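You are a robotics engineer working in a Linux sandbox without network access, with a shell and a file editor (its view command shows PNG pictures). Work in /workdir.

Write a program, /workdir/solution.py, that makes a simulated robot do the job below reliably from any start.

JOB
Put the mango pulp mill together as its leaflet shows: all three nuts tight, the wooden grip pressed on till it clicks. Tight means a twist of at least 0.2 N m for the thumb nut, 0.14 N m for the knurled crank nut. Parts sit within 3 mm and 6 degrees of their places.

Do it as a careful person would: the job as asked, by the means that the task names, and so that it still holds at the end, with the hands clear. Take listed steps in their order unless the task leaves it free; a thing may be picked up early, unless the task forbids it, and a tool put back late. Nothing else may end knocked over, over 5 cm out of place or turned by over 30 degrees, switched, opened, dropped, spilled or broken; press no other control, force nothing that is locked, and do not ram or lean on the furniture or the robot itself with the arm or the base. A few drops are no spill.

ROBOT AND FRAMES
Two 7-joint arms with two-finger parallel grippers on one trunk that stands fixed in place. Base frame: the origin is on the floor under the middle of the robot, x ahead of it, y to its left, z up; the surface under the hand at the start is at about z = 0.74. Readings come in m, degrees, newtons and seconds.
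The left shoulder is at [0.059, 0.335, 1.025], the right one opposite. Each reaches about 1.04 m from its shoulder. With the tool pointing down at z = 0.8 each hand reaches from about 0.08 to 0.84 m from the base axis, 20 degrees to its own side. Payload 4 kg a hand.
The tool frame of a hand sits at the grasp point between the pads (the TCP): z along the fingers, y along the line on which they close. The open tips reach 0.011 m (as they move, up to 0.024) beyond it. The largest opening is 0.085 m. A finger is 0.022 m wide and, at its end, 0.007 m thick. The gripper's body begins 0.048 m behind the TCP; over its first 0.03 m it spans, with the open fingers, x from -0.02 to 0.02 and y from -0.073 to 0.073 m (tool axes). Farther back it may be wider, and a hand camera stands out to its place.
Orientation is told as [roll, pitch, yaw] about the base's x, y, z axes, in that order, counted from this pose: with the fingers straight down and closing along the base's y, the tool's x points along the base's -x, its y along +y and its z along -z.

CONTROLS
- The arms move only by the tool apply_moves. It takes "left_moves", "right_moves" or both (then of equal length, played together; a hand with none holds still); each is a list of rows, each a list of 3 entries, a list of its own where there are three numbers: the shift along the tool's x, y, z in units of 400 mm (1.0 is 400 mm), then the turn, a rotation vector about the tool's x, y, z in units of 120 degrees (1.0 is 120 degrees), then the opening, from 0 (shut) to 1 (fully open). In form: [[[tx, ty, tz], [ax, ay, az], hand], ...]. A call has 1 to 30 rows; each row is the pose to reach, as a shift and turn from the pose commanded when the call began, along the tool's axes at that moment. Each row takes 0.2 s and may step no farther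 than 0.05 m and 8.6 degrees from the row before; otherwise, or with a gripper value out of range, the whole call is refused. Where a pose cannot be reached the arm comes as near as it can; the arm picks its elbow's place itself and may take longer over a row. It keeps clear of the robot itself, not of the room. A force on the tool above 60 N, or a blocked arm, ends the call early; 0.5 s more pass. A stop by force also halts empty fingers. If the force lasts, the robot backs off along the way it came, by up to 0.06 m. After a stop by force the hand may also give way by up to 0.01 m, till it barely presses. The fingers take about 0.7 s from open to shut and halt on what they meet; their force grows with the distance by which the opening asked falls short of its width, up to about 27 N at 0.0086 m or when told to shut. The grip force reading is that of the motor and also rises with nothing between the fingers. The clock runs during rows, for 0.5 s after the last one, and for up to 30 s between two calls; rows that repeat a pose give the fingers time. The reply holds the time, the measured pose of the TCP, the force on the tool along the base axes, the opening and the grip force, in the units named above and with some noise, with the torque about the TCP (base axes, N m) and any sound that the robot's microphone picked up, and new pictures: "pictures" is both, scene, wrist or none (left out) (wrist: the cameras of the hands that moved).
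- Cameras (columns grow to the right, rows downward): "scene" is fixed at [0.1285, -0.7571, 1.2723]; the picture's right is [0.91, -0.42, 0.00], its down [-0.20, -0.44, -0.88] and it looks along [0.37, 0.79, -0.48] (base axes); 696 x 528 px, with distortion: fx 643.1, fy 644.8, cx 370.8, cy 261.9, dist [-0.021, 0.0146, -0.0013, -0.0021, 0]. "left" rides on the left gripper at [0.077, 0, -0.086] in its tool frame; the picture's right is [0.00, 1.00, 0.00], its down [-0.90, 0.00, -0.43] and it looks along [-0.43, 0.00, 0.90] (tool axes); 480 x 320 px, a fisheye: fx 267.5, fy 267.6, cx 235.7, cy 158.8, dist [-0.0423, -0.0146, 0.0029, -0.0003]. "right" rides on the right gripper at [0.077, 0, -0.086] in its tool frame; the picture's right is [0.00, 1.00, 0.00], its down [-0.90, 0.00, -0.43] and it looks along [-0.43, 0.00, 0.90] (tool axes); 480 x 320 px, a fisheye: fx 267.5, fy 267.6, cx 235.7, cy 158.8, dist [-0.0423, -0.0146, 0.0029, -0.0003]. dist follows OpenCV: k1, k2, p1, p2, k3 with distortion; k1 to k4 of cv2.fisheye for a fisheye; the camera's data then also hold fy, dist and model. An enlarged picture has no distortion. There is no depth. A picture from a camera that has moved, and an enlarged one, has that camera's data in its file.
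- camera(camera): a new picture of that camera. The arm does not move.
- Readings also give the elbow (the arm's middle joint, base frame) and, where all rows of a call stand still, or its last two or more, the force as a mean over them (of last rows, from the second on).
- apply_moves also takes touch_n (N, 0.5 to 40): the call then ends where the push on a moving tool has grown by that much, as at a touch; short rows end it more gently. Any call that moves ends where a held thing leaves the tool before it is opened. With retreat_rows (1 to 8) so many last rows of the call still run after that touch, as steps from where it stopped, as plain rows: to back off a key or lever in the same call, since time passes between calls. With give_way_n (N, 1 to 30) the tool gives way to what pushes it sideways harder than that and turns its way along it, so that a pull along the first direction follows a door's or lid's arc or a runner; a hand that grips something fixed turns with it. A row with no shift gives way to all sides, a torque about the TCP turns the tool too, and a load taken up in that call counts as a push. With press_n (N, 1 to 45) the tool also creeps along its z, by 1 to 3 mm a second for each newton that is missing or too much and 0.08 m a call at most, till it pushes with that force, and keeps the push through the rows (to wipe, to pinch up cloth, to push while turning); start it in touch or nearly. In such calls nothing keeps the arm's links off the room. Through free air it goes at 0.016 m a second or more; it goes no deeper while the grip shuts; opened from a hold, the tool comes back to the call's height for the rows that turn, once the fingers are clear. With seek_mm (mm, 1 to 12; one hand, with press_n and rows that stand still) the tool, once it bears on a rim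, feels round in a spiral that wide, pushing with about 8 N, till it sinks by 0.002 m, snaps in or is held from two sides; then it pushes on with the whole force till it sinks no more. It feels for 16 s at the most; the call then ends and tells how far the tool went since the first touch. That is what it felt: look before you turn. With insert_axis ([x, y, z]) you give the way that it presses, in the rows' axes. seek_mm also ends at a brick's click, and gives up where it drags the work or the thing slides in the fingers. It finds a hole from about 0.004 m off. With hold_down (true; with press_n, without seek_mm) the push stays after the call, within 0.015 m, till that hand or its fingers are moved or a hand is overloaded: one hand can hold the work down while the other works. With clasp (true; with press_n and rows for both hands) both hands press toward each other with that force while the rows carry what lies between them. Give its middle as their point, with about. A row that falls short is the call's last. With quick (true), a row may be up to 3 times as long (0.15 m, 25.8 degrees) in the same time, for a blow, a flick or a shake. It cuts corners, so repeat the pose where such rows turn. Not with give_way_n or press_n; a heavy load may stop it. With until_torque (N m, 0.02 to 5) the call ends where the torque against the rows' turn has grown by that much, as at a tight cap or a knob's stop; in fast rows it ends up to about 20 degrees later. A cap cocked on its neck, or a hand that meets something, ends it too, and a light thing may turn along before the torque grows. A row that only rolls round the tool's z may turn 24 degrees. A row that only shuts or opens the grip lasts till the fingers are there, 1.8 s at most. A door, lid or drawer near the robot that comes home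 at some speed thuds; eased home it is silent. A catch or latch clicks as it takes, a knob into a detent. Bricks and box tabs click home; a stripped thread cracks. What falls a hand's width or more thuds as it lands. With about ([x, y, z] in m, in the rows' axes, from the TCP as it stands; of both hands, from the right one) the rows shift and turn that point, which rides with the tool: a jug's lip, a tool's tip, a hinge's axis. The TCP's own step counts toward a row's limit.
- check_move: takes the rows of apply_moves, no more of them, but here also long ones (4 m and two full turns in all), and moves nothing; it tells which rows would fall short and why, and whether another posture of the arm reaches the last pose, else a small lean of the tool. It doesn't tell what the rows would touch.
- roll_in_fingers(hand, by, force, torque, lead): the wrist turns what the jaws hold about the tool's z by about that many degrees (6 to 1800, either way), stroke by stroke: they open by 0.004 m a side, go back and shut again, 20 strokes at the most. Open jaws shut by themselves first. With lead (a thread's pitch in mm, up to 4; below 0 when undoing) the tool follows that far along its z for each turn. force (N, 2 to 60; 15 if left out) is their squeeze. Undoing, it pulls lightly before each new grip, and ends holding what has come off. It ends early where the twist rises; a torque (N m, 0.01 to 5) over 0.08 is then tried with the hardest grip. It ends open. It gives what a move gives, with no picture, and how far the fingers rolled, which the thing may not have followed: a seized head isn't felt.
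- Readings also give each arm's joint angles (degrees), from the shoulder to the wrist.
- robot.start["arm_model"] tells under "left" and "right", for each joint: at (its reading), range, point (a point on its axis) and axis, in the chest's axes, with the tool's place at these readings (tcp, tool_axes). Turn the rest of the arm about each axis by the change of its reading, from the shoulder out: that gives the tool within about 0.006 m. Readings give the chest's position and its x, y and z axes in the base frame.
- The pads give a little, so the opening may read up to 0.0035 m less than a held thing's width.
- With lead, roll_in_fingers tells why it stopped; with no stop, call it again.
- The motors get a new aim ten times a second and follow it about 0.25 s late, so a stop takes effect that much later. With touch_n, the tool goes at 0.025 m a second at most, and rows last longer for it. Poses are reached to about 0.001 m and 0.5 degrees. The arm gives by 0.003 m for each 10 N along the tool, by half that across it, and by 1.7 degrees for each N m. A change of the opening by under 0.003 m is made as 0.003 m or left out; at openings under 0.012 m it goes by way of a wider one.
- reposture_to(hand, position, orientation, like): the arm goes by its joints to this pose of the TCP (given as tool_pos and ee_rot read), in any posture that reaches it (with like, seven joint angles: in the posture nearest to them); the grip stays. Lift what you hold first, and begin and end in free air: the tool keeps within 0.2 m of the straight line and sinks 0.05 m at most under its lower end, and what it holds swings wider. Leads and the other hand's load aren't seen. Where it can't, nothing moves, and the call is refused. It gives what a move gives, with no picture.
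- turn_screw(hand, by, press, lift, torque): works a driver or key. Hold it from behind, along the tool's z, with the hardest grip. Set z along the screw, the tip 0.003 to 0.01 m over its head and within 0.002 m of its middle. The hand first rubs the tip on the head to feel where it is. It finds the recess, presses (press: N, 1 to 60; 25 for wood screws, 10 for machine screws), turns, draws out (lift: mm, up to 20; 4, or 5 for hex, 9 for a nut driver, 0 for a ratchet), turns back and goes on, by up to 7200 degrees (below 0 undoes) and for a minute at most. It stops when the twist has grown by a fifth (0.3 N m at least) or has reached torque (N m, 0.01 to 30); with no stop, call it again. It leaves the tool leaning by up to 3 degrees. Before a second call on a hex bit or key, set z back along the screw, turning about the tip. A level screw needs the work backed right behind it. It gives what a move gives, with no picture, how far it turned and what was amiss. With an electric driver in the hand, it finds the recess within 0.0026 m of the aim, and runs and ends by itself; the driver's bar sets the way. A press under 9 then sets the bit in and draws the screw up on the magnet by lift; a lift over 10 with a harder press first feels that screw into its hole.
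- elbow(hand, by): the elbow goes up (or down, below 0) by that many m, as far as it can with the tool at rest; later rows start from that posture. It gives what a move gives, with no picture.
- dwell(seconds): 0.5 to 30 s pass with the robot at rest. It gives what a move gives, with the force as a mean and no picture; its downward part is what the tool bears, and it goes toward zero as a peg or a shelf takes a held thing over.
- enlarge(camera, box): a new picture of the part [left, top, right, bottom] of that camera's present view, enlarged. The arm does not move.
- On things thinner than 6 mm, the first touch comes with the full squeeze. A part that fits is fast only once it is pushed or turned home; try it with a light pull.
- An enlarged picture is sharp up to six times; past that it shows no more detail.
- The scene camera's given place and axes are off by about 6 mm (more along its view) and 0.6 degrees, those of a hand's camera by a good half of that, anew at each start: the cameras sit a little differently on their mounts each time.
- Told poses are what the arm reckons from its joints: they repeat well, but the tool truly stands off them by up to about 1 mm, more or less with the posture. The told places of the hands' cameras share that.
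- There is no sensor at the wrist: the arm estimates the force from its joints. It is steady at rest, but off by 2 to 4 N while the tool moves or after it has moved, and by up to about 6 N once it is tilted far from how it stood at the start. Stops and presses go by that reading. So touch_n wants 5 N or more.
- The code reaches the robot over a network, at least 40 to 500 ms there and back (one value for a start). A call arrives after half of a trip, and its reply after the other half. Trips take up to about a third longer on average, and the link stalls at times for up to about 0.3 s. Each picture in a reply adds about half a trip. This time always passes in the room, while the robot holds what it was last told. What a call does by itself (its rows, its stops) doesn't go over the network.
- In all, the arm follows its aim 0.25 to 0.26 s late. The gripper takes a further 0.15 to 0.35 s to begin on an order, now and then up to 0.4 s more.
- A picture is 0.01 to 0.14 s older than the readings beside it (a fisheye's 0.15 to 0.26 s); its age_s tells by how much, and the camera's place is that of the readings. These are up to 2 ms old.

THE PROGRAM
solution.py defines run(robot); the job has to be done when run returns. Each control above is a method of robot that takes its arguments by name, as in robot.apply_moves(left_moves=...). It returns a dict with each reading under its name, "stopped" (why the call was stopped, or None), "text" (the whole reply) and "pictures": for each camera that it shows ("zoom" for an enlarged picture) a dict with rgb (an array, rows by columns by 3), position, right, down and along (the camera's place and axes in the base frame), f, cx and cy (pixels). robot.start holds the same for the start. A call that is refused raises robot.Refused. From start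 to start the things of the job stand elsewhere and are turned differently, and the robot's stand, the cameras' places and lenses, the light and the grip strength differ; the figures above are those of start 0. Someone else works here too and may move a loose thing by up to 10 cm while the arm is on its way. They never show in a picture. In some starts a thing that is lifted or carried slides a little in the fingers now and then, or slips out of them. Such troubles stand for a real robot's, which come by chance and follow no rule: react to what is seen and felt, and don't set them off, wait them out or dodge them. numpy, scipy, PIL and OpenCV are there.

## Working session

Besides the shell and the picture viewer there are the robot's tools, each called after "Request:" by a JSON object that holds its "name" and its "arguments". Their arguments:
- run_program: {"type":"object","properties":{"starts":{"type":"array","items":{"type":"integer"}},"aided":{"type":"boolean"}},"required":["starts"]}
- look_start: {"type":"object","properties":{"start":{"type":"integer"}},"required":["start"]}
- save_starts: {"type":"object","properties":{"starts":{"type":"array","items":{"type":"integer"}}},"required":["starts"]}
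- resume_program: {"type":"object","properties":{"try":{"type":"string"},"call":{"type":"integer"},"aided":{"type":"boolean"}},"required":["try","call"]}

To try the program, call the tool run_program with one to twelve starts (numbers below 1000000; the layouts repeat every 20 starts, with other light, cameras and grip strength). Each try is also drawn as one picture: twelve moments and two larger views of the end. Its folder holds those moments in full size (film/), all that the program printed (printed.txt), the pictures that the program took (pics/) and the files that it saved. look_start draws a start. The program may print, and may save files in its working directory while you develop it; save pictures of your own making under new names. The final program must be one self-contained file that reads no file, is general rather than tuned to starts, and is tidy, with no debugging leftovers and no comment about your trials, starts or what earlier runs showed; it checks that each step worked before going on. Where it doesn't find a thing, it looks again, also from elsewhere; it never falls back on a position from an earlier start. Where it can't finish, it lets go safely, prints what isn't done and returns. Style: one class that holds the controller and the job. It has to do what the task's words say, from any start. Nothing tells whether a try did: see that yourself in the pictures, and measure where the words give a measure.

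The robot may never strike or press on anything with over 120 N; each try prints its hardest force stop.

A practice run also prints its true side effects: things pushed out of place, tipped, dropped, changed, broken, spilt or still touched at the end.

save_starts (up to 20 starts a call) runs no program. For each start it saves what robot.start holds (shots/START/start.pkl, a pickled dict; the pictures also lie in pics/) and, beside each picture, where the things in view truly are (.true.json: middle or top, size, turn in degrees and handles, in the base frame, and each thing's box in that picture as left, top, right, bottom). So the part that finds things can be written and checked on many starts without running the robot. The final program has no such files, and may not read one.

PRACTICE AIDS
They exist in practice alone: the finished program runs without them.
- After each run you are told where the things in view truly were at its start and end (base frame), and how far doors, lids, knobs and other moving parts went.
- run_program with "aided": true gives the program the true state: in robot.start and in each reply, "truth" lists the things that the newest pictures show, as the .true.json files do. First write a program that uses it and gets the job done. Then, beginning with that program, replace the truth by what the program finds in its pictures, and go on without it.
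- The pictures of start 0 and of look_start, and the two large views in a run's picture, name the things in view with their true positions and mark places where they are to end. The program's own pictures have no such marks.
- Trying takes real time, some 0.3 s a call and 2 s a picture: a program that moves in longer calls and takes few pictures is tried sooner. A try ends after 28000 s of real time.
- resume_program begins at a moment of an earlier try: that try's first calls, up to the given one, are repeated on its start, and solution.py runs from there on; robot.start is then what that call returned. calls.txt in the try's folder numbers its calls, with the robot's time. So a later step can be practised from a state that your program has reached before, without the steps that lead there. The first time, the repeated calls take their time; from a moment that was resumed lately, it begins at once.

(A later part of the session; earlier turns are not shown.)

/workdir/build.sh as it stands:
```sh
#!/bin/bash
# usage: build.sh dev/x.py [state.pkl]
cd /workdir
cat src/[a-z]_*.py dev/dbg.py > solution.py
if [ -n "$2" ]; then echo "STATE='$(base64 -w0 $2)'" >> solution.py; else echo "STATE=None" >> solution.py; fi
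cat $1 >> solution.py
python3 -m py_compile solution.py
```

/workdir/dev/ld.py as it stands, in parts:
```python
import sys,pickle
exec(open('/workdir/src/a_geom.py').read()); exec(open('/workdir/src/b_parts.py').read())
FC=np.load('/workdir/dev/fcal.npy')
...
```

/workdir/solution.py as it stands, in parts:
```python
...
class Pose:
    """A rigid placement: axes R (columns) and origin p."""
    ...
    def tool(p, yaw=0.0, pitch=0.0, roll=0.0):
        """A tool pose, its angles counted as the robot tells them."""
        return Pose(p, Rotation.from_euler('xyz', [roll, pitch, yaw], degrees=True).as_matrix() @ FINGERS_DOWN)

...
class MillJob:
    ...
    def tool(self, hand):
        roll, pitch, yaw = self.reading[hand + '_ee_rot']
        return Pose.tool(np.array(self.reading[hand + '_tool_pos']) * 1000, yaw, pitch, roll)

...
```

```bash
cd /workdir; sed -n 500,506p solution.py; sed -n 280,545p src/d_job.py
```

```text
            tips = Pose.tool(pose(self.waist * UP), yaw, pitch).nudged([0, self.pinch[1], 4, 0, 0, 0])
        else:
            facing = pose.nudged([0, 0, 0, 0, 0, wrap(yaw - pose.yaw)])
            tips = Pose((pose if self.period == 360 else facing)(self.pinch), facing.R) @ Pose.tool((0, 0, 0), 0, pitch, self.lean)
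        tool = tips.nudged([0, 0, -tip_reach(self.width), 0, 0, 0])
        return tool.shifted(max(0, self.lowest(pose) + 0.8 - lowest_tip(tool, self.width)) * UP)

        for count, place in enumerate(places):
            self.lookout(hand, *place)
            view = self.view(hand)
            for part in dict.fromkeys(needed):
                missing = needed.count(part) - sum(other is part for other, _ in self.loose)
                if missing:
                    self.search(view, part, missing, match_outline)
            if wanted in self.fallen and not self.is_found(wanted):
                self.search(view, wanted, 1, match_blot)
            if self.is_found(wanted):
                return
            if count == 1:
                self.fallen.add(wanted)
        raise Failed(f'the {wanted.name} was not found')

    def match_stand(self, hand, pose, span):
        """Fits the stand, with the parts that sit firmly on it, near pose; takes the fit if the picture bears it out."""
        before, self.stand = self.stand, pose
        solids = STAND.solids + [solid.shifted(at.p) for part, at in self.mounted if part in FRAME for solid in part.solids]
        view = self.look_at(hand, STAND.solids, pose, span + 4)
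        others = self.bodies(hand, without=FRAME)
        pose = slide_search(view, solids, pose, span, others, turns=np.arange(-4, 5, 2) if span > 5 else [0])
        fit = fit_edges([view], solids, pose, [3, 3, 0, 0, 0, 2], others)
        self.stand = fit.pose if fit.support > 0.5 else before
        if fit.support > 0.5 and not self.mounted:
            self.lettering += lettering(view, self.stand, self.bodies(hand))
        return fit.support > 0.5

    def find_stand(self, hand):
        for place in ((430, 60), (560, 100), (340, 40), (480, -30), (480, 200)):
            self.lookout(hand, *place)
            for guess in spot(self.view(hand), STAND, self.in_hand(hand)) + [self.stand] * bool(self.stand):
                yaw = self.stand.yaw + wrap(guess.yaw - self.stand.yaw, 180) if self.stand else guess.yaw
                if self.match_stand(hand, Pose.upright(guess.p, yaw), 16) and self.match_stand(hand, self.stand, 3):
                    return
        raise Failed('the stand was not found')

    def stand_stayed(self, hand):
        """Looks at the stand again, finds it anew if it has been moved, and tells whether it had stayed."""
        if self.match_stand(hand, self.stand, 4):
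            return True
        here, before = self.tool(hand), self.stand
        self.find_stand(hand)
        if np.linalg.norm(self.stand.p - before.p) > 5 or abs(wrap(self.stand.yaw - before.yaw)) > 2:
            return False
        self.stand = before
        self.travel(hand, here)
        return True

    def see_held(self, hand):
        """Fits the held part, and tells whether it still sits in the fingers much as it was taken."""
        part, held = self.held[hand]
        tool, spin = self.tool(hand), 2 * bool(part.period)
        pose, pivot = tool @ held, held.inv()([0, 0, 15])
        view = self.look_at(hand, part.solids, pose, 14)
        firm = fit_edges([view], part.solids, pose, [1.5, 1.5, 0.1, 0.3, 0.3, spin], pivot=pivot)
        slid = max((fit_edges([view], part.solids, start, [3, 3, 4, 5, 5, spin], pivot=pivot, reaches=(5, 3, 1.6, 1.0, 0.6, 0.4))
                    for start in (pose, slide_search(view, part.solids, pose, 14, ways=tool.R.T[2:]))),
                   key=lambda fit: fit.support)
        best = slid if slid.support > firm.support + 0.1 else firm
        if best.support < 0.4:
            return False
        self.held[hand] = (part, tool.inv() @ best.pose)
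        taken_with, taken_from = self.taken_at[hand]
        change = self.held[hand][1] @ taken_from.inv() @ taken_with
        return np.linalg.norm(change([0, 0, 15]) - [0, 0, 15]) < 5.5 and change.tilt < 8

    # ---- Handling ----

    def obstacles(self, part):
        """Points on what stands about the part: the mill, the other parts, the bridge's rests and the leaflet."""
        bodies = self.bodies() + [(other.solids, pose) for other, pose in self.loose]
        if BRIDGE in self.homes and part is not BRIDGE:
            bodies.append((BRIDGE.solids, self.homes[BRIDGE].shifted(-BRIDGE.height * UP)))
        leaflet = [(140 + 0.3 * z, y, z) for y in range(-280, 281, 14) for z in range(0, 270, 14)]
        return np.vstack([skin_of(bodies), self.first_place + leaflet])

    def room(self, hand, tool, opening, points):
        """The hand's least margin at this pose, up to 12: to points, to the tray, to the side and to the ends of its reach."""
        wrist, lean = tool([0, 0, -310]), 180 - tool.tilt
        reach = np.linalg.norm(wrist - SHOULDERS[hand])
        return min(12, clearance(tool, opening, points), tool(corners(CAMERA_AND_WRIST))[:, 2].min() - TRAY - 6,
                   (reach - 240 - lean) / 2, (735 - reach - lean) / 2, (self.spare(hand, wrist[1]) + 30) / 2)

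    def choose_grasp(self, part, pose, shunned):
        """The tool's yaw and pitch for a pick that leaves it room; it leans toward the top of a toppled part."""
        hand, bearing, points = part.hand, part.bearing(pose), self.obstacles(part)
        yaws = [SIDE[hand] * yaw for yaw in (35, 60, 85, 110, 135, 160, 185, 15, 210, 235, 260)]
        if bearing is not None:
            yaws = sorted([bearing, bearing + 180], key=lambda yaw: abs(wrap(yaw - SIDE[hand] * 110)))
        yaws = [yaw for yaw in yaws if all(abs(wrap(yaw - bad)) > 30 for bad in shunned)] or yaws

        def room(choice):
            return self.room(hand, part.grasp(pose, *choice), part.width + 20, points)

        if pose.tilt < TOPPLED:
            choices = [(yaw, pitch) for yaw in yaws for pitch in (0, 4, -4, 8, -8, 12, -12)]
            return max(choices, key=lambda choice: room(choice) - abs(choice[1]) / 2)
        leans = np.arange(0, min(50, pose.tilt - 35), 5)
        choices = [(yaw, lean if yaw == bearing else -lean) for yaw in yaws for lean in leans]
        return max(choices, key=lambda choice: 20 * min(5, room(choice)) + abs(choice[1]) + 20 * (choice[1] <= 0))

    def pinch(self, part, grasp, way_in):
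        """Goes in along the fingers, shuts them, and tells whether they hold the part."""
        hand = part.hand
        self.settle(hand, grasp.nudged([0, 0, -way_in, 0, 0, 0]), 1.5)
        if self.move(hand, grasp, stride=4.5, touch_n=9) and np.linalg.norm(self.tool(hand).p - grasp.p) > 3:
            return False
        self.settle(hand, grasp, 1.0)
        self.set_opening(hand, 0)
        if abs(self.width(hand) - part.width) < 3:
            return True
        self.set_opening(hand, min(OPEN, part.width + 20))
        return False

    def take(self, part):
        """Picks the part up from wherever it is now, after standing it up if it has toppled."""
        hand, shunned = part.hand, []
        for _ in range(10):
            if not self.is_found(part):
                self.survey(part)
            seen = self.loose.pop([other for other, _ in self.loose].index(part))[1]
            yaw, pitch = self.choose_grasp(part, seen, shunned)
            way_in = part.height - part.pinch[2] + 5 if seen.tilt < TOPPLED else 34
            self.opening[hand] = min(OPEN, part.width + 20)
            self.travel(hand, part.grasp(seen, yaw, pitch).nudged([0, 0, -way_in - 15, 0, 0, 0]))
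            fit = self.inspect(hand, part, seen, 7)
            if fit is None:
                continue
            if (seen.inv() @ fit.pose).tilt > 20:
                self.loose.insert(0, (part, fit.pose))
                continue
            if fit.pose.tilt < 1:
                self.homes[part] = fit.pose
            grasp = part.grasp(fit.pose, yaw, pitch)
            if not self.pinch(part, grasp, way_in):
                shunned.append(yaw)
                continue
            self.taken_at[hand] = (self.tool(hand), fit.pose)
            held = self.tool(hand).inv() @ fit.pose
            self.held[hand] = (part, held.shifted([0, (grasp.inv() @ fit.pose).p[1] - held.p[1], 0]))
            if fit.pose.tilt < TOPPLED:
                return
            self.set_down(hand, self.righting(hand))
        raise Failed(f'the {part.name} could not be picked up')

    def righting(self, hand):
        """The tool's pose that stands the held part where it came from, as near to upright as there is room for."""
        part, held = self.held[hand]
        home, points = self.homes.get(part, self.taken_at[hand][1]), self.obstacles(part)

        def standing(yaw, pitch):
            turned = Pose.tool((0, 0, 0), yaw, pitch) @ held
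            tool = part.laid(turned, np.r_[home.p[:2], TRAY]) @ held.inv()
            return tool.shifted(max(0, TRAY - lowest_tip(tool, part.width + 12)) * UP)

        def room(tool):
            return self.room(hand, tool, part.width + 12, points)

        for pitch in sorted(range(-45, 76, 4), key=lambda pitch: (Pose.tool((0, 0, 0), 0, pitch) @ held).tilt):
            tool = max((standing(SIDE[hand] * yaw, pitch) for yaw in range(0, 300, 15)), key=room)
            if room(tool) > 5:
                return tool
        return self.taken_at[hand][0]

    def set_down(self, hand, goal):
        """Sets what the hand holds down by touch, with the tool at goal, and lets go."""
        self.travel(hand, goal.shifted(18 * UP))
        self.move(hand, goal.shifted(-12 * UP), stride=2, touch_n=7)
        self.let_go(hand, 12)
        self.move(hand, self.tool(hand).nudged([0, 0, -25, 0, 0, 0]), stride=8)

    def tool_for(self, hand, target, yaw):
        """The tool's pose that brings the held part to target, as near to this yaw as the part's symmetry allows."""
        part, held = self.held[hand]
        spare = wrap(yaw - (target @ held.inv()).yaw)
        return target.nudged([0, 0, 0, 0, 0, spare - (wrap(spare, part.period) if part.period else 0)]) @ held.inv()

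    def lower(self, hand, goal, slack):
        """Lowers the held part till it touches, and tells whether it is then at goal, or at most slack above it."""
        down = goal.shifted(-9 * UP)
        for feel in (False, False, True):
            if feel:
                self.play(hand, [self.tool(hand)] * 3, press_n=8, seek_mm=3)
                down = Pose([*self.tool(hand).p[:2], down.p[2]], down.R)
            self.move(hand, down, stride=1.3, touch_n=7)
            miss = self.tool(hand).p - goal.p
            if miss[2] < slack:
                return miss[2] > -3.5 and np.linalg.norm(miss[:2]) < 4.5
        return False

    def put(self, part, seat, yaw, hover, lead_in, slack=2.3, aim=None, aside=0.0):
        """Takes the part and sets it in its seat, still holding it.

        It is seen from hover above the seat, or aside of that, and lowered by touch from lead_in above it.
        aim looks at what the part goes on, and gives the true target for the expected one.
        """
        hand, regrips, misses = part.hand, 0, 0
        for _ in range(9):
            if not self.held[hand]:
                self.take(part)
            goal = self.tool_for(hand, self.stand @ seat, yaw)
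            self.travel(hand, goal.shifted(hover * UP).nudged([0, aside, 0, 0, 0, 0]))
            if not self.stand_stayed(hand):
                continue
            if (not self.see_held(hand) or misses == 2) and regrips < 3:
                regrips, misses = regrips + 1, 0
                self.set_down(hand, self.taken_at[hand][0])
                self.loose.insert(0, (part, self.taken_at[hand][1]))
                continue
            target = aim(self.stand @ seat) if aim else self.stand @ seat
            goal = self.tool_for(hand, target, yaw)
            if np.linalg.norm((goal.p - self.tool(hand).p)[:2]) > 3:
                self.move(hand, goal.shifted(hover * UP), stride=25)
            if self.ease_down(hand, goal.shifted((lead_in + 2.5) * UP), 0.5 if hand == RIGHT else 1.0):
                if self.lower(hand, goal, slack):
                    return
            misses += 1
        raise Failed(f'the {part.name} would not go into its seat')

    def leave(self, part, seat, gap=12.0, rise=60.0):
        """Lets go of the part, draws back and checks, from more sides if need be, that it sits in its seat."""
        hand, spin = part.hand, bool(part.period)
        if self.held[hand]:
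            self.let_go(hand, gap)
        self.rise(hand, rise)
        for turn in (0, 50, 50):
            if turn:
                here = self.tool(hand)
                self.travel(hand, Pose.tool([*here.p[:2], max(here.p[2], TABLE + 250)], here.yaw + SIDE[hand] * turn))
                self.stand_stayed(hand)
            fit = self.locate(hand, part.solids, self.stand @ seat, 4, [3, 3, 1.5, 3, 3, 5 * spin], self.bodies(), 8 * spin)
            miss = (self.stand @ seat).inv() @ fit.pose
            if fit.support > 0.45 and np.linalg.norm(miss.p) < 4 and miss.tilt < 6:
                self.mounted.append((part, Pose(seat.p, (self.stand.inv() @ fit.pose).R)))
                return
        self.fallen.add(part)
        self.loose.insert(0, (part, fit.pose))
        raise Lost(f'the {part.name} is not in its seat')

    def aim_at_stud(self, target):
        """The target of a nut, from the end of the stud that it goes on."""
        fit = self.locate(RIGHT, STUD_END, target.shifted(COUNTERBORE * UP), 3, [1.5, 1.5, 0, 0, 0, 0], self.bodies(RIGHT))
        return fit.pose.shifted(-COUNTERBORE * UP) if fit.support > 0.65 and fit.count > 30 else target

    def see_paddle(self, yaw=None):
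        """The paddle's pose in the hopper, expected near this yaw or as it was put in."""
        pose = Pose.upright(self.stand(PADDLE_SEAT * UP), self.placed(PADDLE).yaw if yaw is None else yaw)
        fit = self.locate(RIGHT, PADDLE.solids, pose, 1, [0.7, 0.7, 0, 1.5, 1.5, 5], self.bodies(RIGHT, without=[PADDLE]), 12)
        return fit.pose if fit.support > 0.45 else pose

    def see_crank(self, yaw, droop=0.0):
        """The crank's pose on the shaft, expected near this yaw and drooping by about droop."""
        pose = (self.stand @ seat_at(CRANK_SEAT, yaw=yaw - self.stand.yaw)).nudged([0, 0, 0, 0, droop, 0], pivot=(5, 0, 0))
        view, others = self.look_at(RIGHT, CRANK.solids, pose, 14), self.bodies(RIGHT, without=[CRANK])
        turns = [pose.spun(turn, self.stand.p) for turn in np.arange(-14, 15, 2.0)]
        pose = max(turns, key=lambda turned: edge_score(view, CRANK.solids, turned, others))
        return fit_edges([view], CRANK.solids, pose, [1, 1, 0.2 + droop / 10, 2, 1 + droop / 2, 4], others,
                         reaches=(4, 2.5, 1.6, 1.0, 0.6, 0.4) if droop else (1.6, 1.0, 0.6, 0.4))

    def screw(self, part, axis, bottom, run):
        """Turns the nut between the fingers down its stud, by about run mm to the height bottom, and tightens it.

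        A nut can stick for a moment before it is tight, so the twist has to stop the wrist three times running.
        """
        torque, least = TORQUES[part]
```

```bash
cd /workdir; python3 - <<'E'
p='src/b_parts.py'
s=open(p).read()
old="""            tips = Pose((pose if self.period == 360 else facing)(self.pinch), facing.R) @ Pose.tool((0, 0, 0), 0, pitch, self.lean)
"""
new="""            place = (pose if self.period == 360 else facing)(self.pinch)
            tips = Pose(place, facing.R) @ Pose.tool((0, 0, 0), 0, pitch, self.lean)
"""
assert old in s
open(p,'w').write(s.replace(old,new))
E
./build.sh dev/empty.py; timeout 500 python3 dev/mock.py 7 | tail -5; cat src/[a-z]_*.py > solution.py; python3 -m pyflakes solution.py 2>/dev/null; python3 -c "import solution"; mkdir -p old/v31; cp src/*.py old/v31/; cp solution.py old/v31/solution_tidy.py
```

```text
The mill is put together.
```

Request:
{"name": "run_program", "arguments": {"starts": [60,63,68,70,62,61,69,77,64,65,66,71], "aided": false}}

```text
start 60: the program ran to its end; ended at 1483 s after 462 calls; force stops 0; side effects: none; picture: runs/031_start60/film.png
truly, at the start (base frame, m): pulp mill stand middle [0.506, -0.012, 0.832], turned -7.0 degrees; pulp cup middle [0.417, 0.248, 0.773], turned -90.0 degrees; mill hopper middle [0.572, 0.373, 0.779], turned -90.0 degrees; sieve disc middle [0.427, 0.373, 0.752], turned -90.0 degrees; mill paddle middle [0.547, 0.241, 0.787], turned -90.0 degrees; shaft sleeve middle [0.51, -0.181, 0.755], turned -92.0 degrees; mill bridge middle [0.582, -0.269, 0.772], turned -92.0 degrees; mill crank middle [0.507, -0.28, 0.759], turned -92.0 degrees; thumb nut middle [0.39, -0.182, 0.753], turned -92.0 degrees; thumb nut middle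 [0.388, -0.252, 0.753], turned -92.0 degrees; knurled crank nut middle [0.385, -0.332, 0.752], turned -92.0 degrees; crank grip middle [0.444, -0.349, 0.761], turned -92.0 degrees; mill crank tray middle [0.482, -0.265, 0.754], turned -92.0 degrees; mill bowl tray middle [0.502, 0.318, 0.747], turned -90.0 degrees; pulp mill leaflet middle [0.791, -0.051, 0.873], turned -83.0 degrees
truly, at the end (base frame, m): pulp mill stand middle [0.506, -0.012, 0.832], turned -7.0 degrees; pulp cup middle [0.506, -0.014, 0.783], turned -88.0 degrees; mill hopper middle [0.506, -0.013, 0.854], turned -87.0 degrees; sieve disc middle [0.506, -0.012, 0.858], turned -86.0 degrees; mill paddle middle [0.501, -0.02, 0.896], turned -126.0 degrees; shaft sleeve middle [0.507, -0.012, 0.892], turned 162.0 degrees; mill bridge middle [0.505, -0.013, 0.909], turned -8.0 degrees; mill crank middle [0.53, -0.016, 0.935], turned -7.0 degrees; thumb nut middle [0.426, -0.002, 0.922], turned -51.0 degrees; thumb nut middle [0.585, -0.022, 0.922], turned -126.0 degrees; knurled crank nut middle [0.506, -0.013, 0.937], turned 71.0 degrees; crank grip middle [0.556, -0.019, 0.946], turned -65.0 degrees; mill bowl tray middle [0.502, 0.318, 0.747], turned -90.0 degrees; mill crank tray middle [0.488, -0.266, 0.754], turned -93.0 degrees
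The mill is put together.

start 63: the program ran to its end; ended at 1532 s after 398 calls; force stops 0; side effects: none; picture: runs/031_start63/film.png
truly, at the start (base frame, m): pulp mill stand middle [0.598, -0.035, 0.832], turned 110.0 degrees; pulp cup middle [0.44, 0.194, 0.773], turned -97.0 degrees; mill hopper middle [0.608, 0.3, 0.779], turned -97.0 degrees; sieve disc middle [0.464, 0.317, 0.752], turned -97.0 degrees; mill paddle middle [0.568, 0.172, 0.787], turned -97.0 degrees; shaft sleeve middle [0.553, -0.222, 0.755], turned -84.0 degrees; mill bridge middle [0.637, -0.299, 0.772], turned -84.0 degrees; mill crank middle [0.564, -0.321, 0.759], turned -84.0 degrees; thumb nut middle [0.434, -0.24, 0.753], turned -84.0 degrees; thumb nut middle [0.442, -0.309, 0.753], turned -84.0 degrees; knurled crank nut middle [0.45, -0.389, 0.752], turned -84.0 degrees; crank grip middle [0.512, -0.397, 0.761], turned -84.0 degrees; mill bowl tray middle [0.532, 0.254, 0.747], turned -97.0 degrees; mill crank tray middle [0.537, -0.309, 0.754], turned -84.0 degrees
truly, at the end (base frame, m): pulp mill stand middle [0.598, -0.034, 0.832], turned 111.0 degrees; pulp cup middle [0.599, -0.036, 0.783], turned -64.0 degrees; mill hopper middle [0.599, -0.035, 0.854], turned -65.0 degrees; sieve disc middle [0.599, -0.036, 0.858], turned -62.0 degrees; mill paddle middle [0.609, -0.037, 0.896], turned -7.0 degrees; shaft sleeve middle [0.599, -0.036, 0.892], turned -72.0 degrees; mill bridge middle [0.599, -0.035, 0.909], turned -70.0 degrees; mill crank middle [0.591, -0.013, 0.935], turned 111.0 degrees; thumb nut middle [0.57, 0.04, 0.922], turned -120.0 degrees; thumb nut middle [0.626, -0.109, 0.922], turned -116.0 degrees; knurled crank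 nut middle [0.6, -0.035, 0.937], turned -142.0 degrees; crank grip middle [0.582, 0.011, 0.946], turned 62.0 degrees; mill bowl tray middle [0.532, 0.254, 0.747], turned -97.0 degrees; mill crank tray middle [0.537, -0.309, 0.754], turned -84.0 degrees
The mill is put together.

start 68: the program ran to its end; ended at 1743 s after 389 calls; force stops 0; side effects: none; picture: runs/031_start68/film.png
truly, at the start (base frame, m): pulp mill stand middle [0.42, 0.068, 0.832], turned 109.0 degrees; pulp cup middle [0.412, 0.264, 0.773], turned -88.0 degrees; mill hopper middle [0.563, 0.394, 0.779], turned -88.0 degrees; sieve disc middle [0.419, 0.389, 0.752], turned -88.0 degrees; mill paddle middle [0.543, 0.261, 0.787], turned -88.0 degrees; shaft sleeve middle [0.519, -0.123, 0.755], turned -87.0 degrees; mill bridge middle [0.598, -0.204, 0.772], turned -87.0 degrees; mill crank middle [0.523, -0.222, 0.759], turned -87.0 degrees; thumb nut middle [0.399, -0.133, 0.753], turned -87.0 degrees; thumb nut middle [0.402, -0.203, 0.753], turned -87.0 degrees; knurled crank nut middle [0.406, -0.283, 0.752], turned -87.0 degrees; crank grip middle [0.467, -0.295, 0.761], turned -87.0 degrees; mill bowl tray middle [0.495, 0.337, 0.747], turned -88.0 degrees; mill crank tray middle [0.498, -0.209, 0.754], turned -87.0 degrees; pulp mill leaflet middle [0.809, 0.065, 0.873], turned -96.0 degrees
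truly, at the end (base frame, m): pulp mill stand middle [0.42, 0.068, 0.832], turned 108.0 degrees; pulp cup middle [0.419, 0.068, 0.783], turned -61.0 degrees; mill hopper middle [0.421, 0.067, 0.854], turned -59.0 degrees; sieve disc middle [0.421, 0.066, 0.858], turned -59.0 degrees; mill paddle middle [0.43, 0.065, 0.896], turned -11.0 degrees; shaft sleeve middle [0.42, 0.067, 0.892], turned -99.0 degrees; mill bridge middle [0.421, 0.067, 0.909], turned -72.0 degrees; mill crank middle [0.413, 0.09, 0.935], turned 110.0 degrees; thumb nut middle [0.395, 0.144, 0.922], turned -120.0 degrees; thumb nut middle [0.446, -0.008, 0.922], turned -117.0 degrees; knurled crank nut middle [0.421, 0.067, 0.937], turned -169.0 degrees; crank grip middle [0.404, 0.114, 0.946], turned 56.0 degrees; mill bowl tray middle [0.495, 0.337, 0.747], turned -88.0 degrees; mill crank tray middle [0.498, -0.209, 0.754], turned -87.0 degrees
The mill is put together.

start 70: the program ran to its end; ended at 1443 s after 361 calls; force stops 0; side effects: none; picture: runs/031_start70/film.png
truly, at the start (base frame, m): pulp mill stand middle [0.37, -0.042, 0.832], turned -153.0 degrees; pulp cup middle [0.314, 0.173, 0.773], turned -88.0 degrees; mill hopper middle [0.464, 0.304, 0.779], turned -88.0 degrees; sieve disc middle [0.319, 0.298, 0.752], turned -88.0 degrees; mill paddle middle [0.445, 0.171, 0.787], turned -88.0 degrees; shaft sleeve middle [0.42, -0.203, 0.755], turned -91.0 degrees; mill bridge middle [0.494, -0.289, 0.772], turned -91.0 degrees; mill crank middle [0.419, -0.302, 0.759], turned -91.0 degrees; thumb nut middle [0.3, -0.206, 0.753], turned -91.0 degrees; thumb nut middle [0.299, -0.276, 0.753], turned -91.0 degrees; knurled crank nut middle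 [0.298, -0.356, 0.752], turned -91.0 degrees; crank grip middle [0.358, -0.372, 0.761], turned -91.0 degrees; mill crank tray middle [0.394, -0.287, 0.754], turned -91.0 degrees; pulp mill leaflet middle [0.69, 0.007, 0.873], turned -97.0 degrees; mill bowl tray middle [0.396, 0.246, 0.747], turned -88.0 degrees
truly, at the end (base frame, m): pulp mill stand middle [0.37, -0.042, 0.832], turned -153.0 degrees; pulp cup middle [0.37, -0.044, 0.783], turned -50.0 degrees; mill hopper middle [0.37, -0.043, 0.854], turned -51.0 degrees; sieve disc middle [0.369, -0.043, 0.858], turned -53.0 degrees; mill paddle middle [0.37, -0.033, 0.896], turned 88.0 degrees; shaft sleeve middle [0.37, -0.043, 0.892], turned 17.0 degrees; mill bridge middle [0.37, -0.043, 0.909], turned -153.0 degrees; mill crank middle [0.348, -0.054, 0.935], turned -152.0 degrees; thumb nut middle [0.298, -0.079, 0.922], turned -122.0 degrees; thumb nut middle [0.441, -0.006, 0.922], turned -120.0 degrees; knurled crank nut middle [0.37, -0.043, 0.937], turned 66.0 degrees; crank grip middle [0.325, -0.066, 0.946], turned 152.0 degrees; mill bowl tray middle [0.396, 0.246, 0.747], turned -88.0 degrees; mill crank tray middle [0.394, -0.287, 0.754], turned -91.0 degrees; ripe mango bottle middle [0.485, -0.71, 0.814], turned -40.0 degrees
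The mill is put together.

start 62: the program ran to its end; ended at 1626 s after 477 calls; force stops 0; side effects: none; picture: runs/031_start62/film.png
truly, at the start (base frame, m): pulp mill stand middle [0.575, 0.016, 0.832], turned 89.0 degrees; pulp cup middle [0.435, 0.254, 0.773], turned -99.0 degrees; mill hopper middle [0.608, 0.353, 0.779], turned -99.0 degrees; sieve disc middle [0.465, 0.376, 0.752], turned -99.0 degrees; mill paddle middle [0.562, 0.226, 0.787], turned -99.0 degrees; shaft sleeve middle [0.536, -0.194, 0.755], turned -84.0 degrees; mill bridge middle [0.62, -0.271, 0.772], turned -84.0 degrees; mill crank middle [0.546, -0.293, 0.759], turned -84.0 degrees; thumb nut middle [0.417, -0.211, 0.753], turned -84.0 degrees; thumb nut middle [0.425, -0.281, 0.753], turned -84.0 degrees; knurled crank nut middle [0.433, -0.361, 0.752], turned -84.0 degrees; crank grip middle [0.494, -0.369, 0.761], turned -84.0 degrees; mill bowl tray middle [0.53, 0.31, 0.747], turned -99.0 degrees; mill crank tray middle [0.52, -0.281, 0.754], turned -84.0 degrees
truly, at the end (base frame, m): pulp mill stand middle [0.545, 0.014, 0.832], turned 89.0 degrees; pulp cup middle [0.545, 0.014, 0.783], turned -91.0 degrees; mill hopper middle [0.546, 0.014, 0.854], turned -90.0 degrees; sieve disc middle [0.546, 0.013, 0.858], turned -91.0 degrees; mill paddle middle [0.555, 0.009, 0.896], turned -31.0 degrees; shaft sleeve middle [0.546, 0.013, 0.892], turned -98.0 degrees; mill bridge middle [0.546, 0.014, 0.909], turned -91.0 degrees; mill crank middle [0.547, 0.038, 0.935], turned 90.0 degrees; thumb nut middle [0.543, -0.066, 0.922], turned -115.0 degrees; thumb nut middle [0.547, 0.094, 0.922], turned -111.0 degrees; knurled crank nut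 middle [0.547, 0.014, 0.937], turned -179.0 degrees; crank grip middle [0.547, 0.064, 0.946], turned 41.0 degrees; mill crank tray middle [0.52, -0.281, 0.754], turned -84.0 degrees; mill bowl tray middle [0.53, 0.31, 0.747], turned -99.0 degrees
The mill is put together.

start 61: the program ran to its end; ended at 1596 s after 422 calls; force stops 0; side effects: none; picture: runs/031_start61/film.png
truly, at the start (base frame, m): pulp mill stand middle [0.408, 0.048, 0.832], turned -21.0 degrees; pulp cup middle [0.302, 0.297, 0.773], turned -89.0 degrees; mill hopper middle [0.456, 0.423, 0.779], turned -89.0 degrees; sieve disc middle [0.311, 0.422, 0.752], turned -89.0 degrees; mill paddle middle [0.432, 0.291, 0.787], turned -89.0 degrees; shaft sleeve middle [0.418, -0.159, 0.755], turned -87.0 degrees; mill bridge middle [0.497, -0.241, 0.772], turned -87.0 degrees; mill crank middle [0.422, -0.259, 0.759], turned -87.0 degrees; thumb nut middle [0.298, -0.17, 0.753], turned -87.0 degrees; thumb nut middle [0.301, -0.24, 0.753], turned -87.0 degrees; knurled crank nut middle [0.305, -0.32, 0.752], turned -87.0 degrees; crank grip middle [0.366, -0.332, 0.761], turned -87.0 degrees; pulp mill leaflet middle [0.668, 0.103, 0.873], turned -88.0 degrees; mill bowl tray middle [0.387, 0.368, 0.747], turned -89.0 degrees; mill crank tray middle [0.397, -0.246, 0.754], turned -87.0 degrees
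truly, at the end (base frame, m): pulp mill stand middle [0.408, 0.048, 0.832], turned -21.0 degrees; pulp cup middle [0.407, 0.047, 0.783], turned -102.0 degrees; mill hopper middle [0.408, 0.049, 0.854], turned -98.0 degrees; sieve disc middle [0.407, 0.049, 0.858], turned -104.0 degrees; mill paddle middle [0.399, 0.044, 0.896], turned -143.0 degrees; shaft sleeve middle [0.406, 0.05, 0.892], turned 150.0 degrees; mill bridge middle [0.407, 0.049, 0.909], turned -21.0 degrees; mill crank middle [0.429, 0.04, 0.935], turned -22.0 degrees; thumb nut middle [0.333, 0.077, 0.922], turned -118.0 degrees; thumb nut middle [0.482, 0.019, 0.922], turned -120.0 degrees; knurled crank nut middle [0.407, 0.049, 0.937], turned 39.0 degrees; crank grip middle [0.453, 0.031, 0.946], turned -76.0 degrees; mill crank tray middle [0.397, -0.246, 0.754], turned -87.0 degrees; mill bowl tray middle [0.387, 0.368, 0.747], turned -89.0 degrees; ripe mango bottle middle [0.485, -0.61, 0.814], turned -40.0 degrees; pulp mill leaflet middle [0.668, 0.103, 0.873], turned -88.0 degrees
The mill is put together.

start 69: the program ran to its end; ended at 1487 s after 435 calls; force stops 0; side effects: none; picture: runs/031_start69/film.png
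truly, at the start (base frame, m): pulp mill stand middle [0.55, 0.01, 0.832], turned 52.0 degrees; pulp cup middle [0.454, 0.234, 0.773], turned -91.0 degrees; mill hopper middle [0.612, 0.355, 0.779], turned -91.0 degrees; sieve disc middle [0.467, 0.358, 0.752], turned -91.0 degrees; mill paddle middle [0.583, 0.223, 0.787], turned -91.0 degrees; shaft sleeve middle [0.555, -0.191, 0.755], turned -83.0 degrees; mill bridge middle [0.639, -0.267, 0.772], turned -83.0 degrees; mill crank middle [0.567, -0.289, 0.759], turned -83.0 degrees; thumb nut middle [0.437, -0.21, 0.753], turned -83.0 degrees; thumb nut middle [0.445, -0.279, 0.753], turned -83.0 degrees; knurled crank nut middle [0.454, -0.359, 0.752], turned -83.0 degrees; crank grip middle [0.515, -0.367, 0.761], turned -83.0 degrees; mill bowl tray middle [0.54, 0.302, 0.747], turned -91.0 degrees; mill crank tray middle [0.54, -0.278, 0.754], turned -83.0 degrees
truly, at the end (base frame, m): pulp mill stand middle [0.514, 0.01, 0.832], turned 51.0 degrees; pulp cup middle [0.515, 0.01, 0.783], turned -32.0 degrees; mill hopper middle [0.514, 0.009, 0.854], turned -31.0 degrees; sieve disc middle [0.515, 0.009, 0.858], turned -29.0 degrees; mill paddle middle [0.518, 0.001, 0.896], turned -70.0 degrees; shaft sleeve middle [0.515, 0.009, 0.893], turned -135.0 degrees; mill bridge middle [0.514, 0.01, 0.909], turned 52.0 degrees; mill crank middle [0.529, 0.029, 0.935], turned 52.0 degrees; thumb nut middle [0.564, 0.073, 0.922], turned -117.0 degrees; thumb nut middle [0.464, -0.052, 0.922], turned -122.0 degrees; knurled crank nut middle [0.515, 0.01, 0.937], turned 136.0 degrees; crank grip middle [0.545, 0.049, 0.946], turned 3.0 degrees; mill bowl tray middle [0.54, 0.302, 0.747], turned -91.0 degrees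; mill crank tray middle [0.54, -0.278, 0.754], turned -83.0 degrees
The mill is put together.

start 77: the program ran to its end; ended at 1463 s after 363 calls; force stops 0; side effects: none; picture: runs/031_start77/film.png
truly, at the start (base frame, m): pulp mill stand middle [0.506, -0.039, 0.832], turned 4.0 degrees; pulp cup middle [0.397, 0.187, 0.773], turned -94.0 degrees; mill hopper middle [0.561, 0.299, 0.779], turned -94.0 degrees; sieve disc middle [0.416, 0.31, 0.752], turned -94.0 degrees; mill paddle middle [0.526, 0.17, 0.787], turned -94.0 degrees; shaft sleeve middle [0.523, -0.25, 0.755], turned -99.0 degrees; mill bridge middle [0.583, -0.346, 0.772], turned -99.0 degrees; mill crank middle [0.507, -0.348, 0.759], turned -99.0 degrees; thumb nut middle [0.404, -0.236, 0.753], turned -99.0 degrees; thumb nut middle [0.393, -0.305, 0.753], turned -99.0 degrees; knurled crank nut middle [0.38, -0.384, 0.752], turned -99.0 degrees; crank grip middle [0.437, -0.408, 0.761], turned -99.0 degrees; mill crank tray middle [0.485, -0.33, 0.754], turned -99.0 degrees; mill bowl tray middle [0.487, 0.25, 0.747], turned -94.0 degrees; pulp mill leaflet middle [0.762, -0.058, 0.873], turned -91.0 degrees
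truly, at the end (base frame, m): pulp mill stand middle [0.506, -0.038, 0.832], turned 4.0 degrees; pulp cup middle [0.506, -0.04, 0.783], turned -79.0 degrees; mill hopper middle [0.506, -0.039, 0.854], turned -80.0 degrees; sieve disc middle [0.507, -0.039, 0.858], turned -77.0 degrees; mill paddle middle [0.503, -0.047, 0.896], turned -115.0 degrees; shaft sleeve middle [0.508, -0.039, 0.892], turned 164.0 degrees; mill bridge middle [0.507, -0.038, 0.909], turned -176.0 degrees; mill crank middle [0.531, -0.037, 0.935], turned 6.0 degrees; thumb nut middle [0.426, -0.044, 0.922], turned -130.0 degrees; thumb nut middle [0.586, -0.033, 0.922], turned -54.0 degrees; knurled crank nut middle [0.507, -0.039, 0.937], turned 71.0 degrees; crank grip middle [0.557, -0.034, 0.946], turned -54.0 degrees; mill bowl tray middle [0.487, 0.25, 0.747], turned -94.0 degrees; mill crank tray middle [0.485, -0.33, 0.754], turned -99.0 degrees
The mill is put together.

start 64: the program ran to its end; ended at 1430 s after 277 calls; force stops 0; side effects: none; picture: runs/031_start64/film.png
truly, at the start (base frame, m): pulp mill stand middle [0.509, -0.082, 0.832], turned -82.0 degrees; pulp cup middle [0.414, 0.105, 0.773], turned -87.0 degrees; mill hopper middle [0.562, 0.239, 0.779], turned -87.0 degrees; sieve disc middle [0.417, 0.23, 0.752], turned -87.0 degrees; mill paddle middle [0.545, 0.105, 0.787], turned -87.0 degrees; shaft sleeve middle [0.517, -0.285, 0.755], turned -98.0 degrees; mill bridge middle [0.579, -0.38, 0.772], turned -98.0 degrees; mill crank middle [0.503, -0.384, 0.759], turned -98.0 degrees; thumb nut middle [0.398, -0.273, 0.753], turned -98.0 degrees; thumb nut middle [0.388, -0.342, 0.753], turned -98.0 degrees; knurled crank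 nut middle [0.376, -0.422, 0.752], turned -98.0 degrees; crank grip middle [0.434, -0.445, 0.761], turned -98.0 degrees; mill crank tray middle [0.48, -0.366, 0.754], turned -98.0 degrees; mill bowl tray middle [0.495, 0.18, 0.747], turned -87.0 degrees; pulp mill leaflet middle [0.79, -0.035, 0.873], turned -84.0 degrees
truly, at the end (base frame, m): pulp mill stand middle [0.509, -0.082, 0.832], turned -82.0 degrees; pulp cup middle [0.508, -0.082, 0.783], turned -68.0 degrees; mill hopper middle [0.509, -0.081, 0.854], turned -68.0 degrees; sieve disc middle [0.509, -0.082, 0.858], turned -68.0 degrees; mill paddle middle [0.517, -0.087, 0.896], turned -36.0 degrees; shaft sleeve middle [0.51, -0.081, 0.892], turned -117.0 degrees; mill bridge middle [0.509, -0.082, 0.909], turned -82.0 degrees; mill crank middle [0.491, -0.361, 0.755], turned -114.0 degrees; thumb nut middle [0.497, -0.002, 0.922], turned -131.0 degrees; thumb nut middle [0.52, -0.161, 0.922], turned -130.0 degrees; knurled crank nut middle [0.376, -0.422, 0.752], turned -98.0 degrees; crank grip middle [0.434, -0.445, 0.761], turned -98.0 degrees; mill crank tray middle [0.48, -0.366, 0.754], turned -98.0 degrees; mill bowl tray middle [0.495, 0.18, 0.747], turned -87.0 degrees
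Stopped because the right arm cannot reach its goal. Not done: crank, crank nut, grip, turning the crank along the bridge.

start 65: the program ran to its end; ended at 1758 s after 410 calls; force stops 0; side effects: none; picture: runs/031_start65/film.png
truly, at the start (base frame, m): pulp mill stand middle [0.43, -0.043, 0.832], turned -19.0 degrees; pulp cup middle [0.408, 0.157, 0.773], turned -91.0 degrees; mill hopper middle [0.566, 0.279, 0.779], turned -91.0 degrees; sieve disc middle [0.421, 0.282, 0.752], turned -91.0 degrees; mill paddle middle [0.538, 0.147, 0.787], turned -91.0 degrees; shaft sleeve middle [0.511, -0.262, 0.755], turned -91.0 degrees; mill bridge middle [0.584, -0.348, 0.772], turned -91.0 degrees; mill crank middle [0.509, -0.361, 0.759], turned -91.0 degrees; thumb nut middle [0.39, -0.265, 0.753], turned -91.0 degrees; thumb nut middle [0.39, -0.335, 0.753], turned -91.0 degrees; knurled crank nut middle [0.389, -0.415, 0.752], turned -91.0 degrees; crank grip middle [0.448, -0.431, 0.761], turned -91.0 degrees; mill crank tray middle [0.484, -0.347, 0.754], turned -91.0 degrees; mill bowl tray middle [0.495, 0.225, 0.747], turned -91.0 degrees; ripe mango bottle middle [0.585, -0.71, 0.814], turned -40.0 degrees; pulp mill leaflet middle [0.792, 0.012, 0.873], turned -96.0 degrees
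truly, at the end (base frame, m): pulp mill stand middle [0.43, -0.043, 0.832], turned -19.0 degrees; pulp cup middle [0.429, -0.044, 0.783], turned -101.0 degrees; mill hopper middle [0.429, -0.043, 0.854], turned -103.0 degrees; sieve disc middle [0.429, -0.044, 0.858], turned -105.0 degrees; mill paddle middle [0.423, -0.05, 0.896], turned -138.0 degrees; shaft sleeve middle [0.429, -0.044, 0.893], turned 149.0 degrees; mill bridge middle [0.429, -0.043, 0.909], turned -20.0 degrees; mill crank middle [0.452, -0.052, 0.935], turned -19.0 degrees; thumb nut middle [0.505, -0.07, 0.922], turned -121.0 degrees; thumb nut middle [0.354, -0.017, 0.922], turned -126.0 degrees; knurled crank nut middle [0.43, -0.044, 0.937], turned 72.0 degrees; crank grip middle [0.477, -0.06, 0.946], turned -76.0 degrees; mill crank tray middle [0.485, -0.347, 0.754], turned -91.0 degrees; mill bowl tray middle [0.495, 0.225, 0.747], turned -91.0 degrees
The mill is put together.

start 66: the program ran to its end; ended at 411 s after 181 calls; force stops 0; side effects: none; picture: runs/031_start66/film.png
truly, at the start (base frame, m): pulp mill stand middle [0.459, -0.007, 0.832], turned -19.0 degrees; pulp cup middle [0.412, 0.205, 0.773], turned -89.0 degrees; mill hopper middle [0.565, 0.332, 0.779], turned -89.0 degrees; sieve disc middle [0.42, 0.33, 0.752], turned -89.0 degrees; mill paddle middle [0.542, 0.2, 0.787], turned -89.0 degrees; shaft sleeve middle [0.5, -0.202, 0.755], turned -93.0 degrees; mill bridge middle [0.57, -0.291, 0.772], turned -93.0 degrees; mill crank middle [0.494, -0.301, 0.759], turned -93.0 degrees; thumb nut middle [0.38, -0.2, 0.753], turned -93.0 degrees; thumb nut middle [0.376, -0.27, 0.753], turned -93.0 degrees; knurled crank nut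 middle [0.371, -0.35, 0.752], turned -93.0 degrees; crank grip middle [0.43, -0.368, 0.761], turned -93.0 degrees; mill crank tray middle [0.47, -0.286, 0.754], turned -93.0 degrees; mill bowl tray middle [0.496, 0.276, 0.747], turned -89.0 degrees
truly, at the end (base frame, m): pulp mill stand middle [0.459, -0.007, 0.832], turned -19.0 degrees; pulp cup middle [0.458, -0.008, 0.783], turned -101.0 degrees; mill hopper middle [0.46, -0.008, 0.854], turned -99.0 degrees; sieve disc middle [0.46, -0.008, 0.858], turned -102.0 degrees; mill paddle middle [0.467, -0.013, 0.896], turned -35.0 degrees; shaft sleeve middle [0.459, -0.007, 0.892], turned -108.0 degrees; mill bridge middle [0.763, -0.314, 0.744], turned -104.0 degrees; mill crank middle [0.494, -0.301, 0.759], turned -93.0 degrees; thumb nut middle [0.38, -0.2, 0.753], turned -93.0 degrees; thumb nut middle [0.376, -0.27, 0.753], turned -93.0 degrees; knurled crank nut middle [0.371, -0.35, 0.752], turned -93.0 degrees; crank grip middle [0.43, -0.368, 0.761], turned -93.0 degrees; mill crank tray middle [0.469, -0.286, 0.754], turned -93.0 degrees; mill bowl tray middle [0.496, 0.276, 0.747], turned -89.0 degrees
Stopped because the bridge was not found. Not done: bridge, first thumb nut, second thumb nut, crank, crank nut, grip, turning the crank along the bridge.

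start 71: the program ran to its end; ended at 1481 s after 362 calls; force stops 0; side effects: none; picture: runs/031_start71/film.png
truly, at the start (base frame, m): pulp mill stand middle [0.364, 0.004, 0.832], turned -42.0 degrees; pulp cup middle [0.364, 0.196, 0.773], turned -89.0 degrees; mill hopper middle [0.517, 0.323, 0.779], turned -89.0 degrees; sieve disc middle [0.372, 0.321, 0.752], turned -89.0 degrees; mill paddle middle [0.494, 0.19, 0.787], turned -89.0 degrees; shaft sleeve middle [0.451, -0.179, 0.755], turned -95.0 degrees; mill bridge middle [0.519, -0.27, 0.772], turned -95.0 degrees; mill crank middle [0.443, -0.278, 0.759], turned -95.0 degrees; thumb nut middle [0.331, -0.174, 0.753], turned -95.0 degrees; thumb nut middle [0.326, -0.244, 0.753], turned -95.0 degrees; knurled crank nut middle [0.319, -0.323, 0.752], turned -95.0 degrees; crank grip middle [0.378, -0.343, 0.761], turned -95.0 degrees; mill bowl tray middle [0.448, 0.267, 0.747], turned -89.0 degrees; mill crank tray middle [0.42, -0.261, 0.754], turned -95.0 degrees; pulp mill leaflet middle [0.756, 0.012, 0.873], turned -96.0 degrees
truly, at the end (base frame, m): pulp mill stand middle [0.364, 0.004, 0.832], turned -42.0 degrees; pulp cup middle [0.364, 0.003, 0.783], turned -31.0 degrees; mill hopper middle [0.363, 0.004, 0.854], turned -31.0 degrees; sieve disc middle [0.363, 0.004, 0.858], turned -37.0 degrees; mill paddle middle [0.355, 0.002, 0.896], turned -163.0 degrees; shaft sleeve middle [0.363, 0.005, 0.892], turned 123.0 degrees; mill bridge middle [0.363, 0.005, 0.909], turned -42.0 degrees; mill crank middle [0.381, -0.012, 0.935], turned -43.0 degrees; thumb nut middle [0.304, 0.057, 0.922], turned -123.0 degrees; thumb nut middle [0.423, -0.049,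 0.922], turned -125.0 degrees; knurled crank nut middle [0.364, 0.004, 0.937], turned 43.0 degrees; crank grip middle [0.4, -0.03, 0.946], turned -102.0 degrees; mill crank tray middle [0.42, -0.261, 0.754], turned -95.0 degrees; mill bowl tray middle [0.448, 0.267, 0.747], turned -89.0 degrees
The mill is put together.
```

```bash
cd /workdir; ls runs/031_start64 runs/031_start64/pics | head -30; tail -45 runs/031_start64/calls.txt | cut -c1-220; echo; tail -60 runs/031_start66/calls.txt | cut -c1-220
```

```text
runs/031_start64:
calls.txt
film
film.png
pics
printed.txt
solution.py

runs/031_start64/pics:
000_left.json
000_left.png
000_right.json
000_right.png
000_scene.json
000_scene.png
007_zoom.json
007_zoom.png
010_zoom.json
010_zoom.png
013_zoom.json
013_zoom.png
014_zoom.json
014_zoom.png
015_zoom.json
015_zoom.png
019_zoom.json
019_zoom.png
020_zoom.json
020_zoom.png
021_zoom.json
233 857.5 s enlarge
234 874.0 s enlarge
235 897.8 s apply_moves
236 897.9 s enlarge
237 904.7 s apply_moves
238 904.8 s enlarge
239 909.2 s enlarge
240 922.8 s enlarge
241 939.5 s enlarge
242 961.7 s enlarge
243 982.5 s enlarge
244 1004.8 s enlarge
245 1025.5 s enlarge
246 1049.2 s apply_moves
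247 1049.2 s enlarge
248 1051.9 s enlarge
249 1066.7 s enlarge
250 1081.3 s enlarge
251 1099.0 s enlarge
252 1115.2 s enlarge
253 1136.3 s enlarge
254 1158.8 s apply_moves
255 1158.8 s enlarge
256 1163.4 s enlarge
257 1181.8 s enlarge
258 1199.0 s apply_moves
259 1199.1 s enlarge
260 1203.6 s enlarge
261 1218.8 s enlarge
262 1237.3 s enlarge
263 1255.8 s enlarge
264 1273.8 s apply_moves
265 1273.9 s enlarge
266 1278.4 s enlarge
267 1298.3 s enlarge
268 1316.4 s enlarge
269 1336.0 s enlarge
270 1355.3 s enlarge
271 1375.5 s enlarge
272 1396.2 s enlarge
273 1422.8 s apply_moves
274 1424.2 s apply_moves
275 1426.6 s apply_moves
276 1428.2 s apply_moves
277 1430.3 s apply_moves

122 238.7 s enlarge
123 241.7 s apply_moves
124 244.4 s apply_moves
125 244.7 s enlarge
126 247.4 s apply_moves
127 249.2 s apply_moves
128 251.0 s apply_moves
129 253.3 s apply_moves
130 256.2 s apply_moves
131 256.6 s enlarge
132 259.0 s enlarge
133 259.6 s enlarge
134 263.0 s apply_moves
135 264.6 s apply_moves
136 266.0 s apply_moves
137 267.5 s apply_moves
138 273.3 s apply_moves
139 279.6 s apply_moves
140 281.5 s apply_moves
141 283.9 s apply_moves
142 284.3 s enlarge
143 286.7 s apply_moves
144 288.7 s apply_moves
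145 291.4 s apply_moves
146 291.7 s enlarge
147 294.6 s apply_moves
148 296.1 s apply_moves
149 297.7 s apply_moves
150 300.1 s apply_moves
151 301.7 s dwell
152 304.2 s apply_moves
153 307.2 s apply_moves
154 307.5 s enlarge
155 308.9 s enlarge
156 309.7 s enlarge
157 315.0 s enlarge
158 316.9 s enlarge
159 318.1 s enlarge
160 321.2 s apply_moves
161 321.5 s enlarge
162 322.8 s enlarge
163 355.6 s apply_moves
164 356.0 s enlarge
165 359.6 s apply_moves
166 359.9 s enlarge
167 361.1 s enlarge
168 385.9 s apply_moves
169 386.2 s enlarge
170 389.7 s apply_moves
171 390.0 s enlarge
172 394.1 s apply_moves
173 394.4 s enlarge
174 398.0 s apply_moves
175 398.3 s enlarge
176 401.5 s apply_moves
177 403.5 s apply_moves
178 405.9 s apply_moves
179 406.2 s enlarge
180 408.6 s apply_moves
181 411.1 s apply_moves
```

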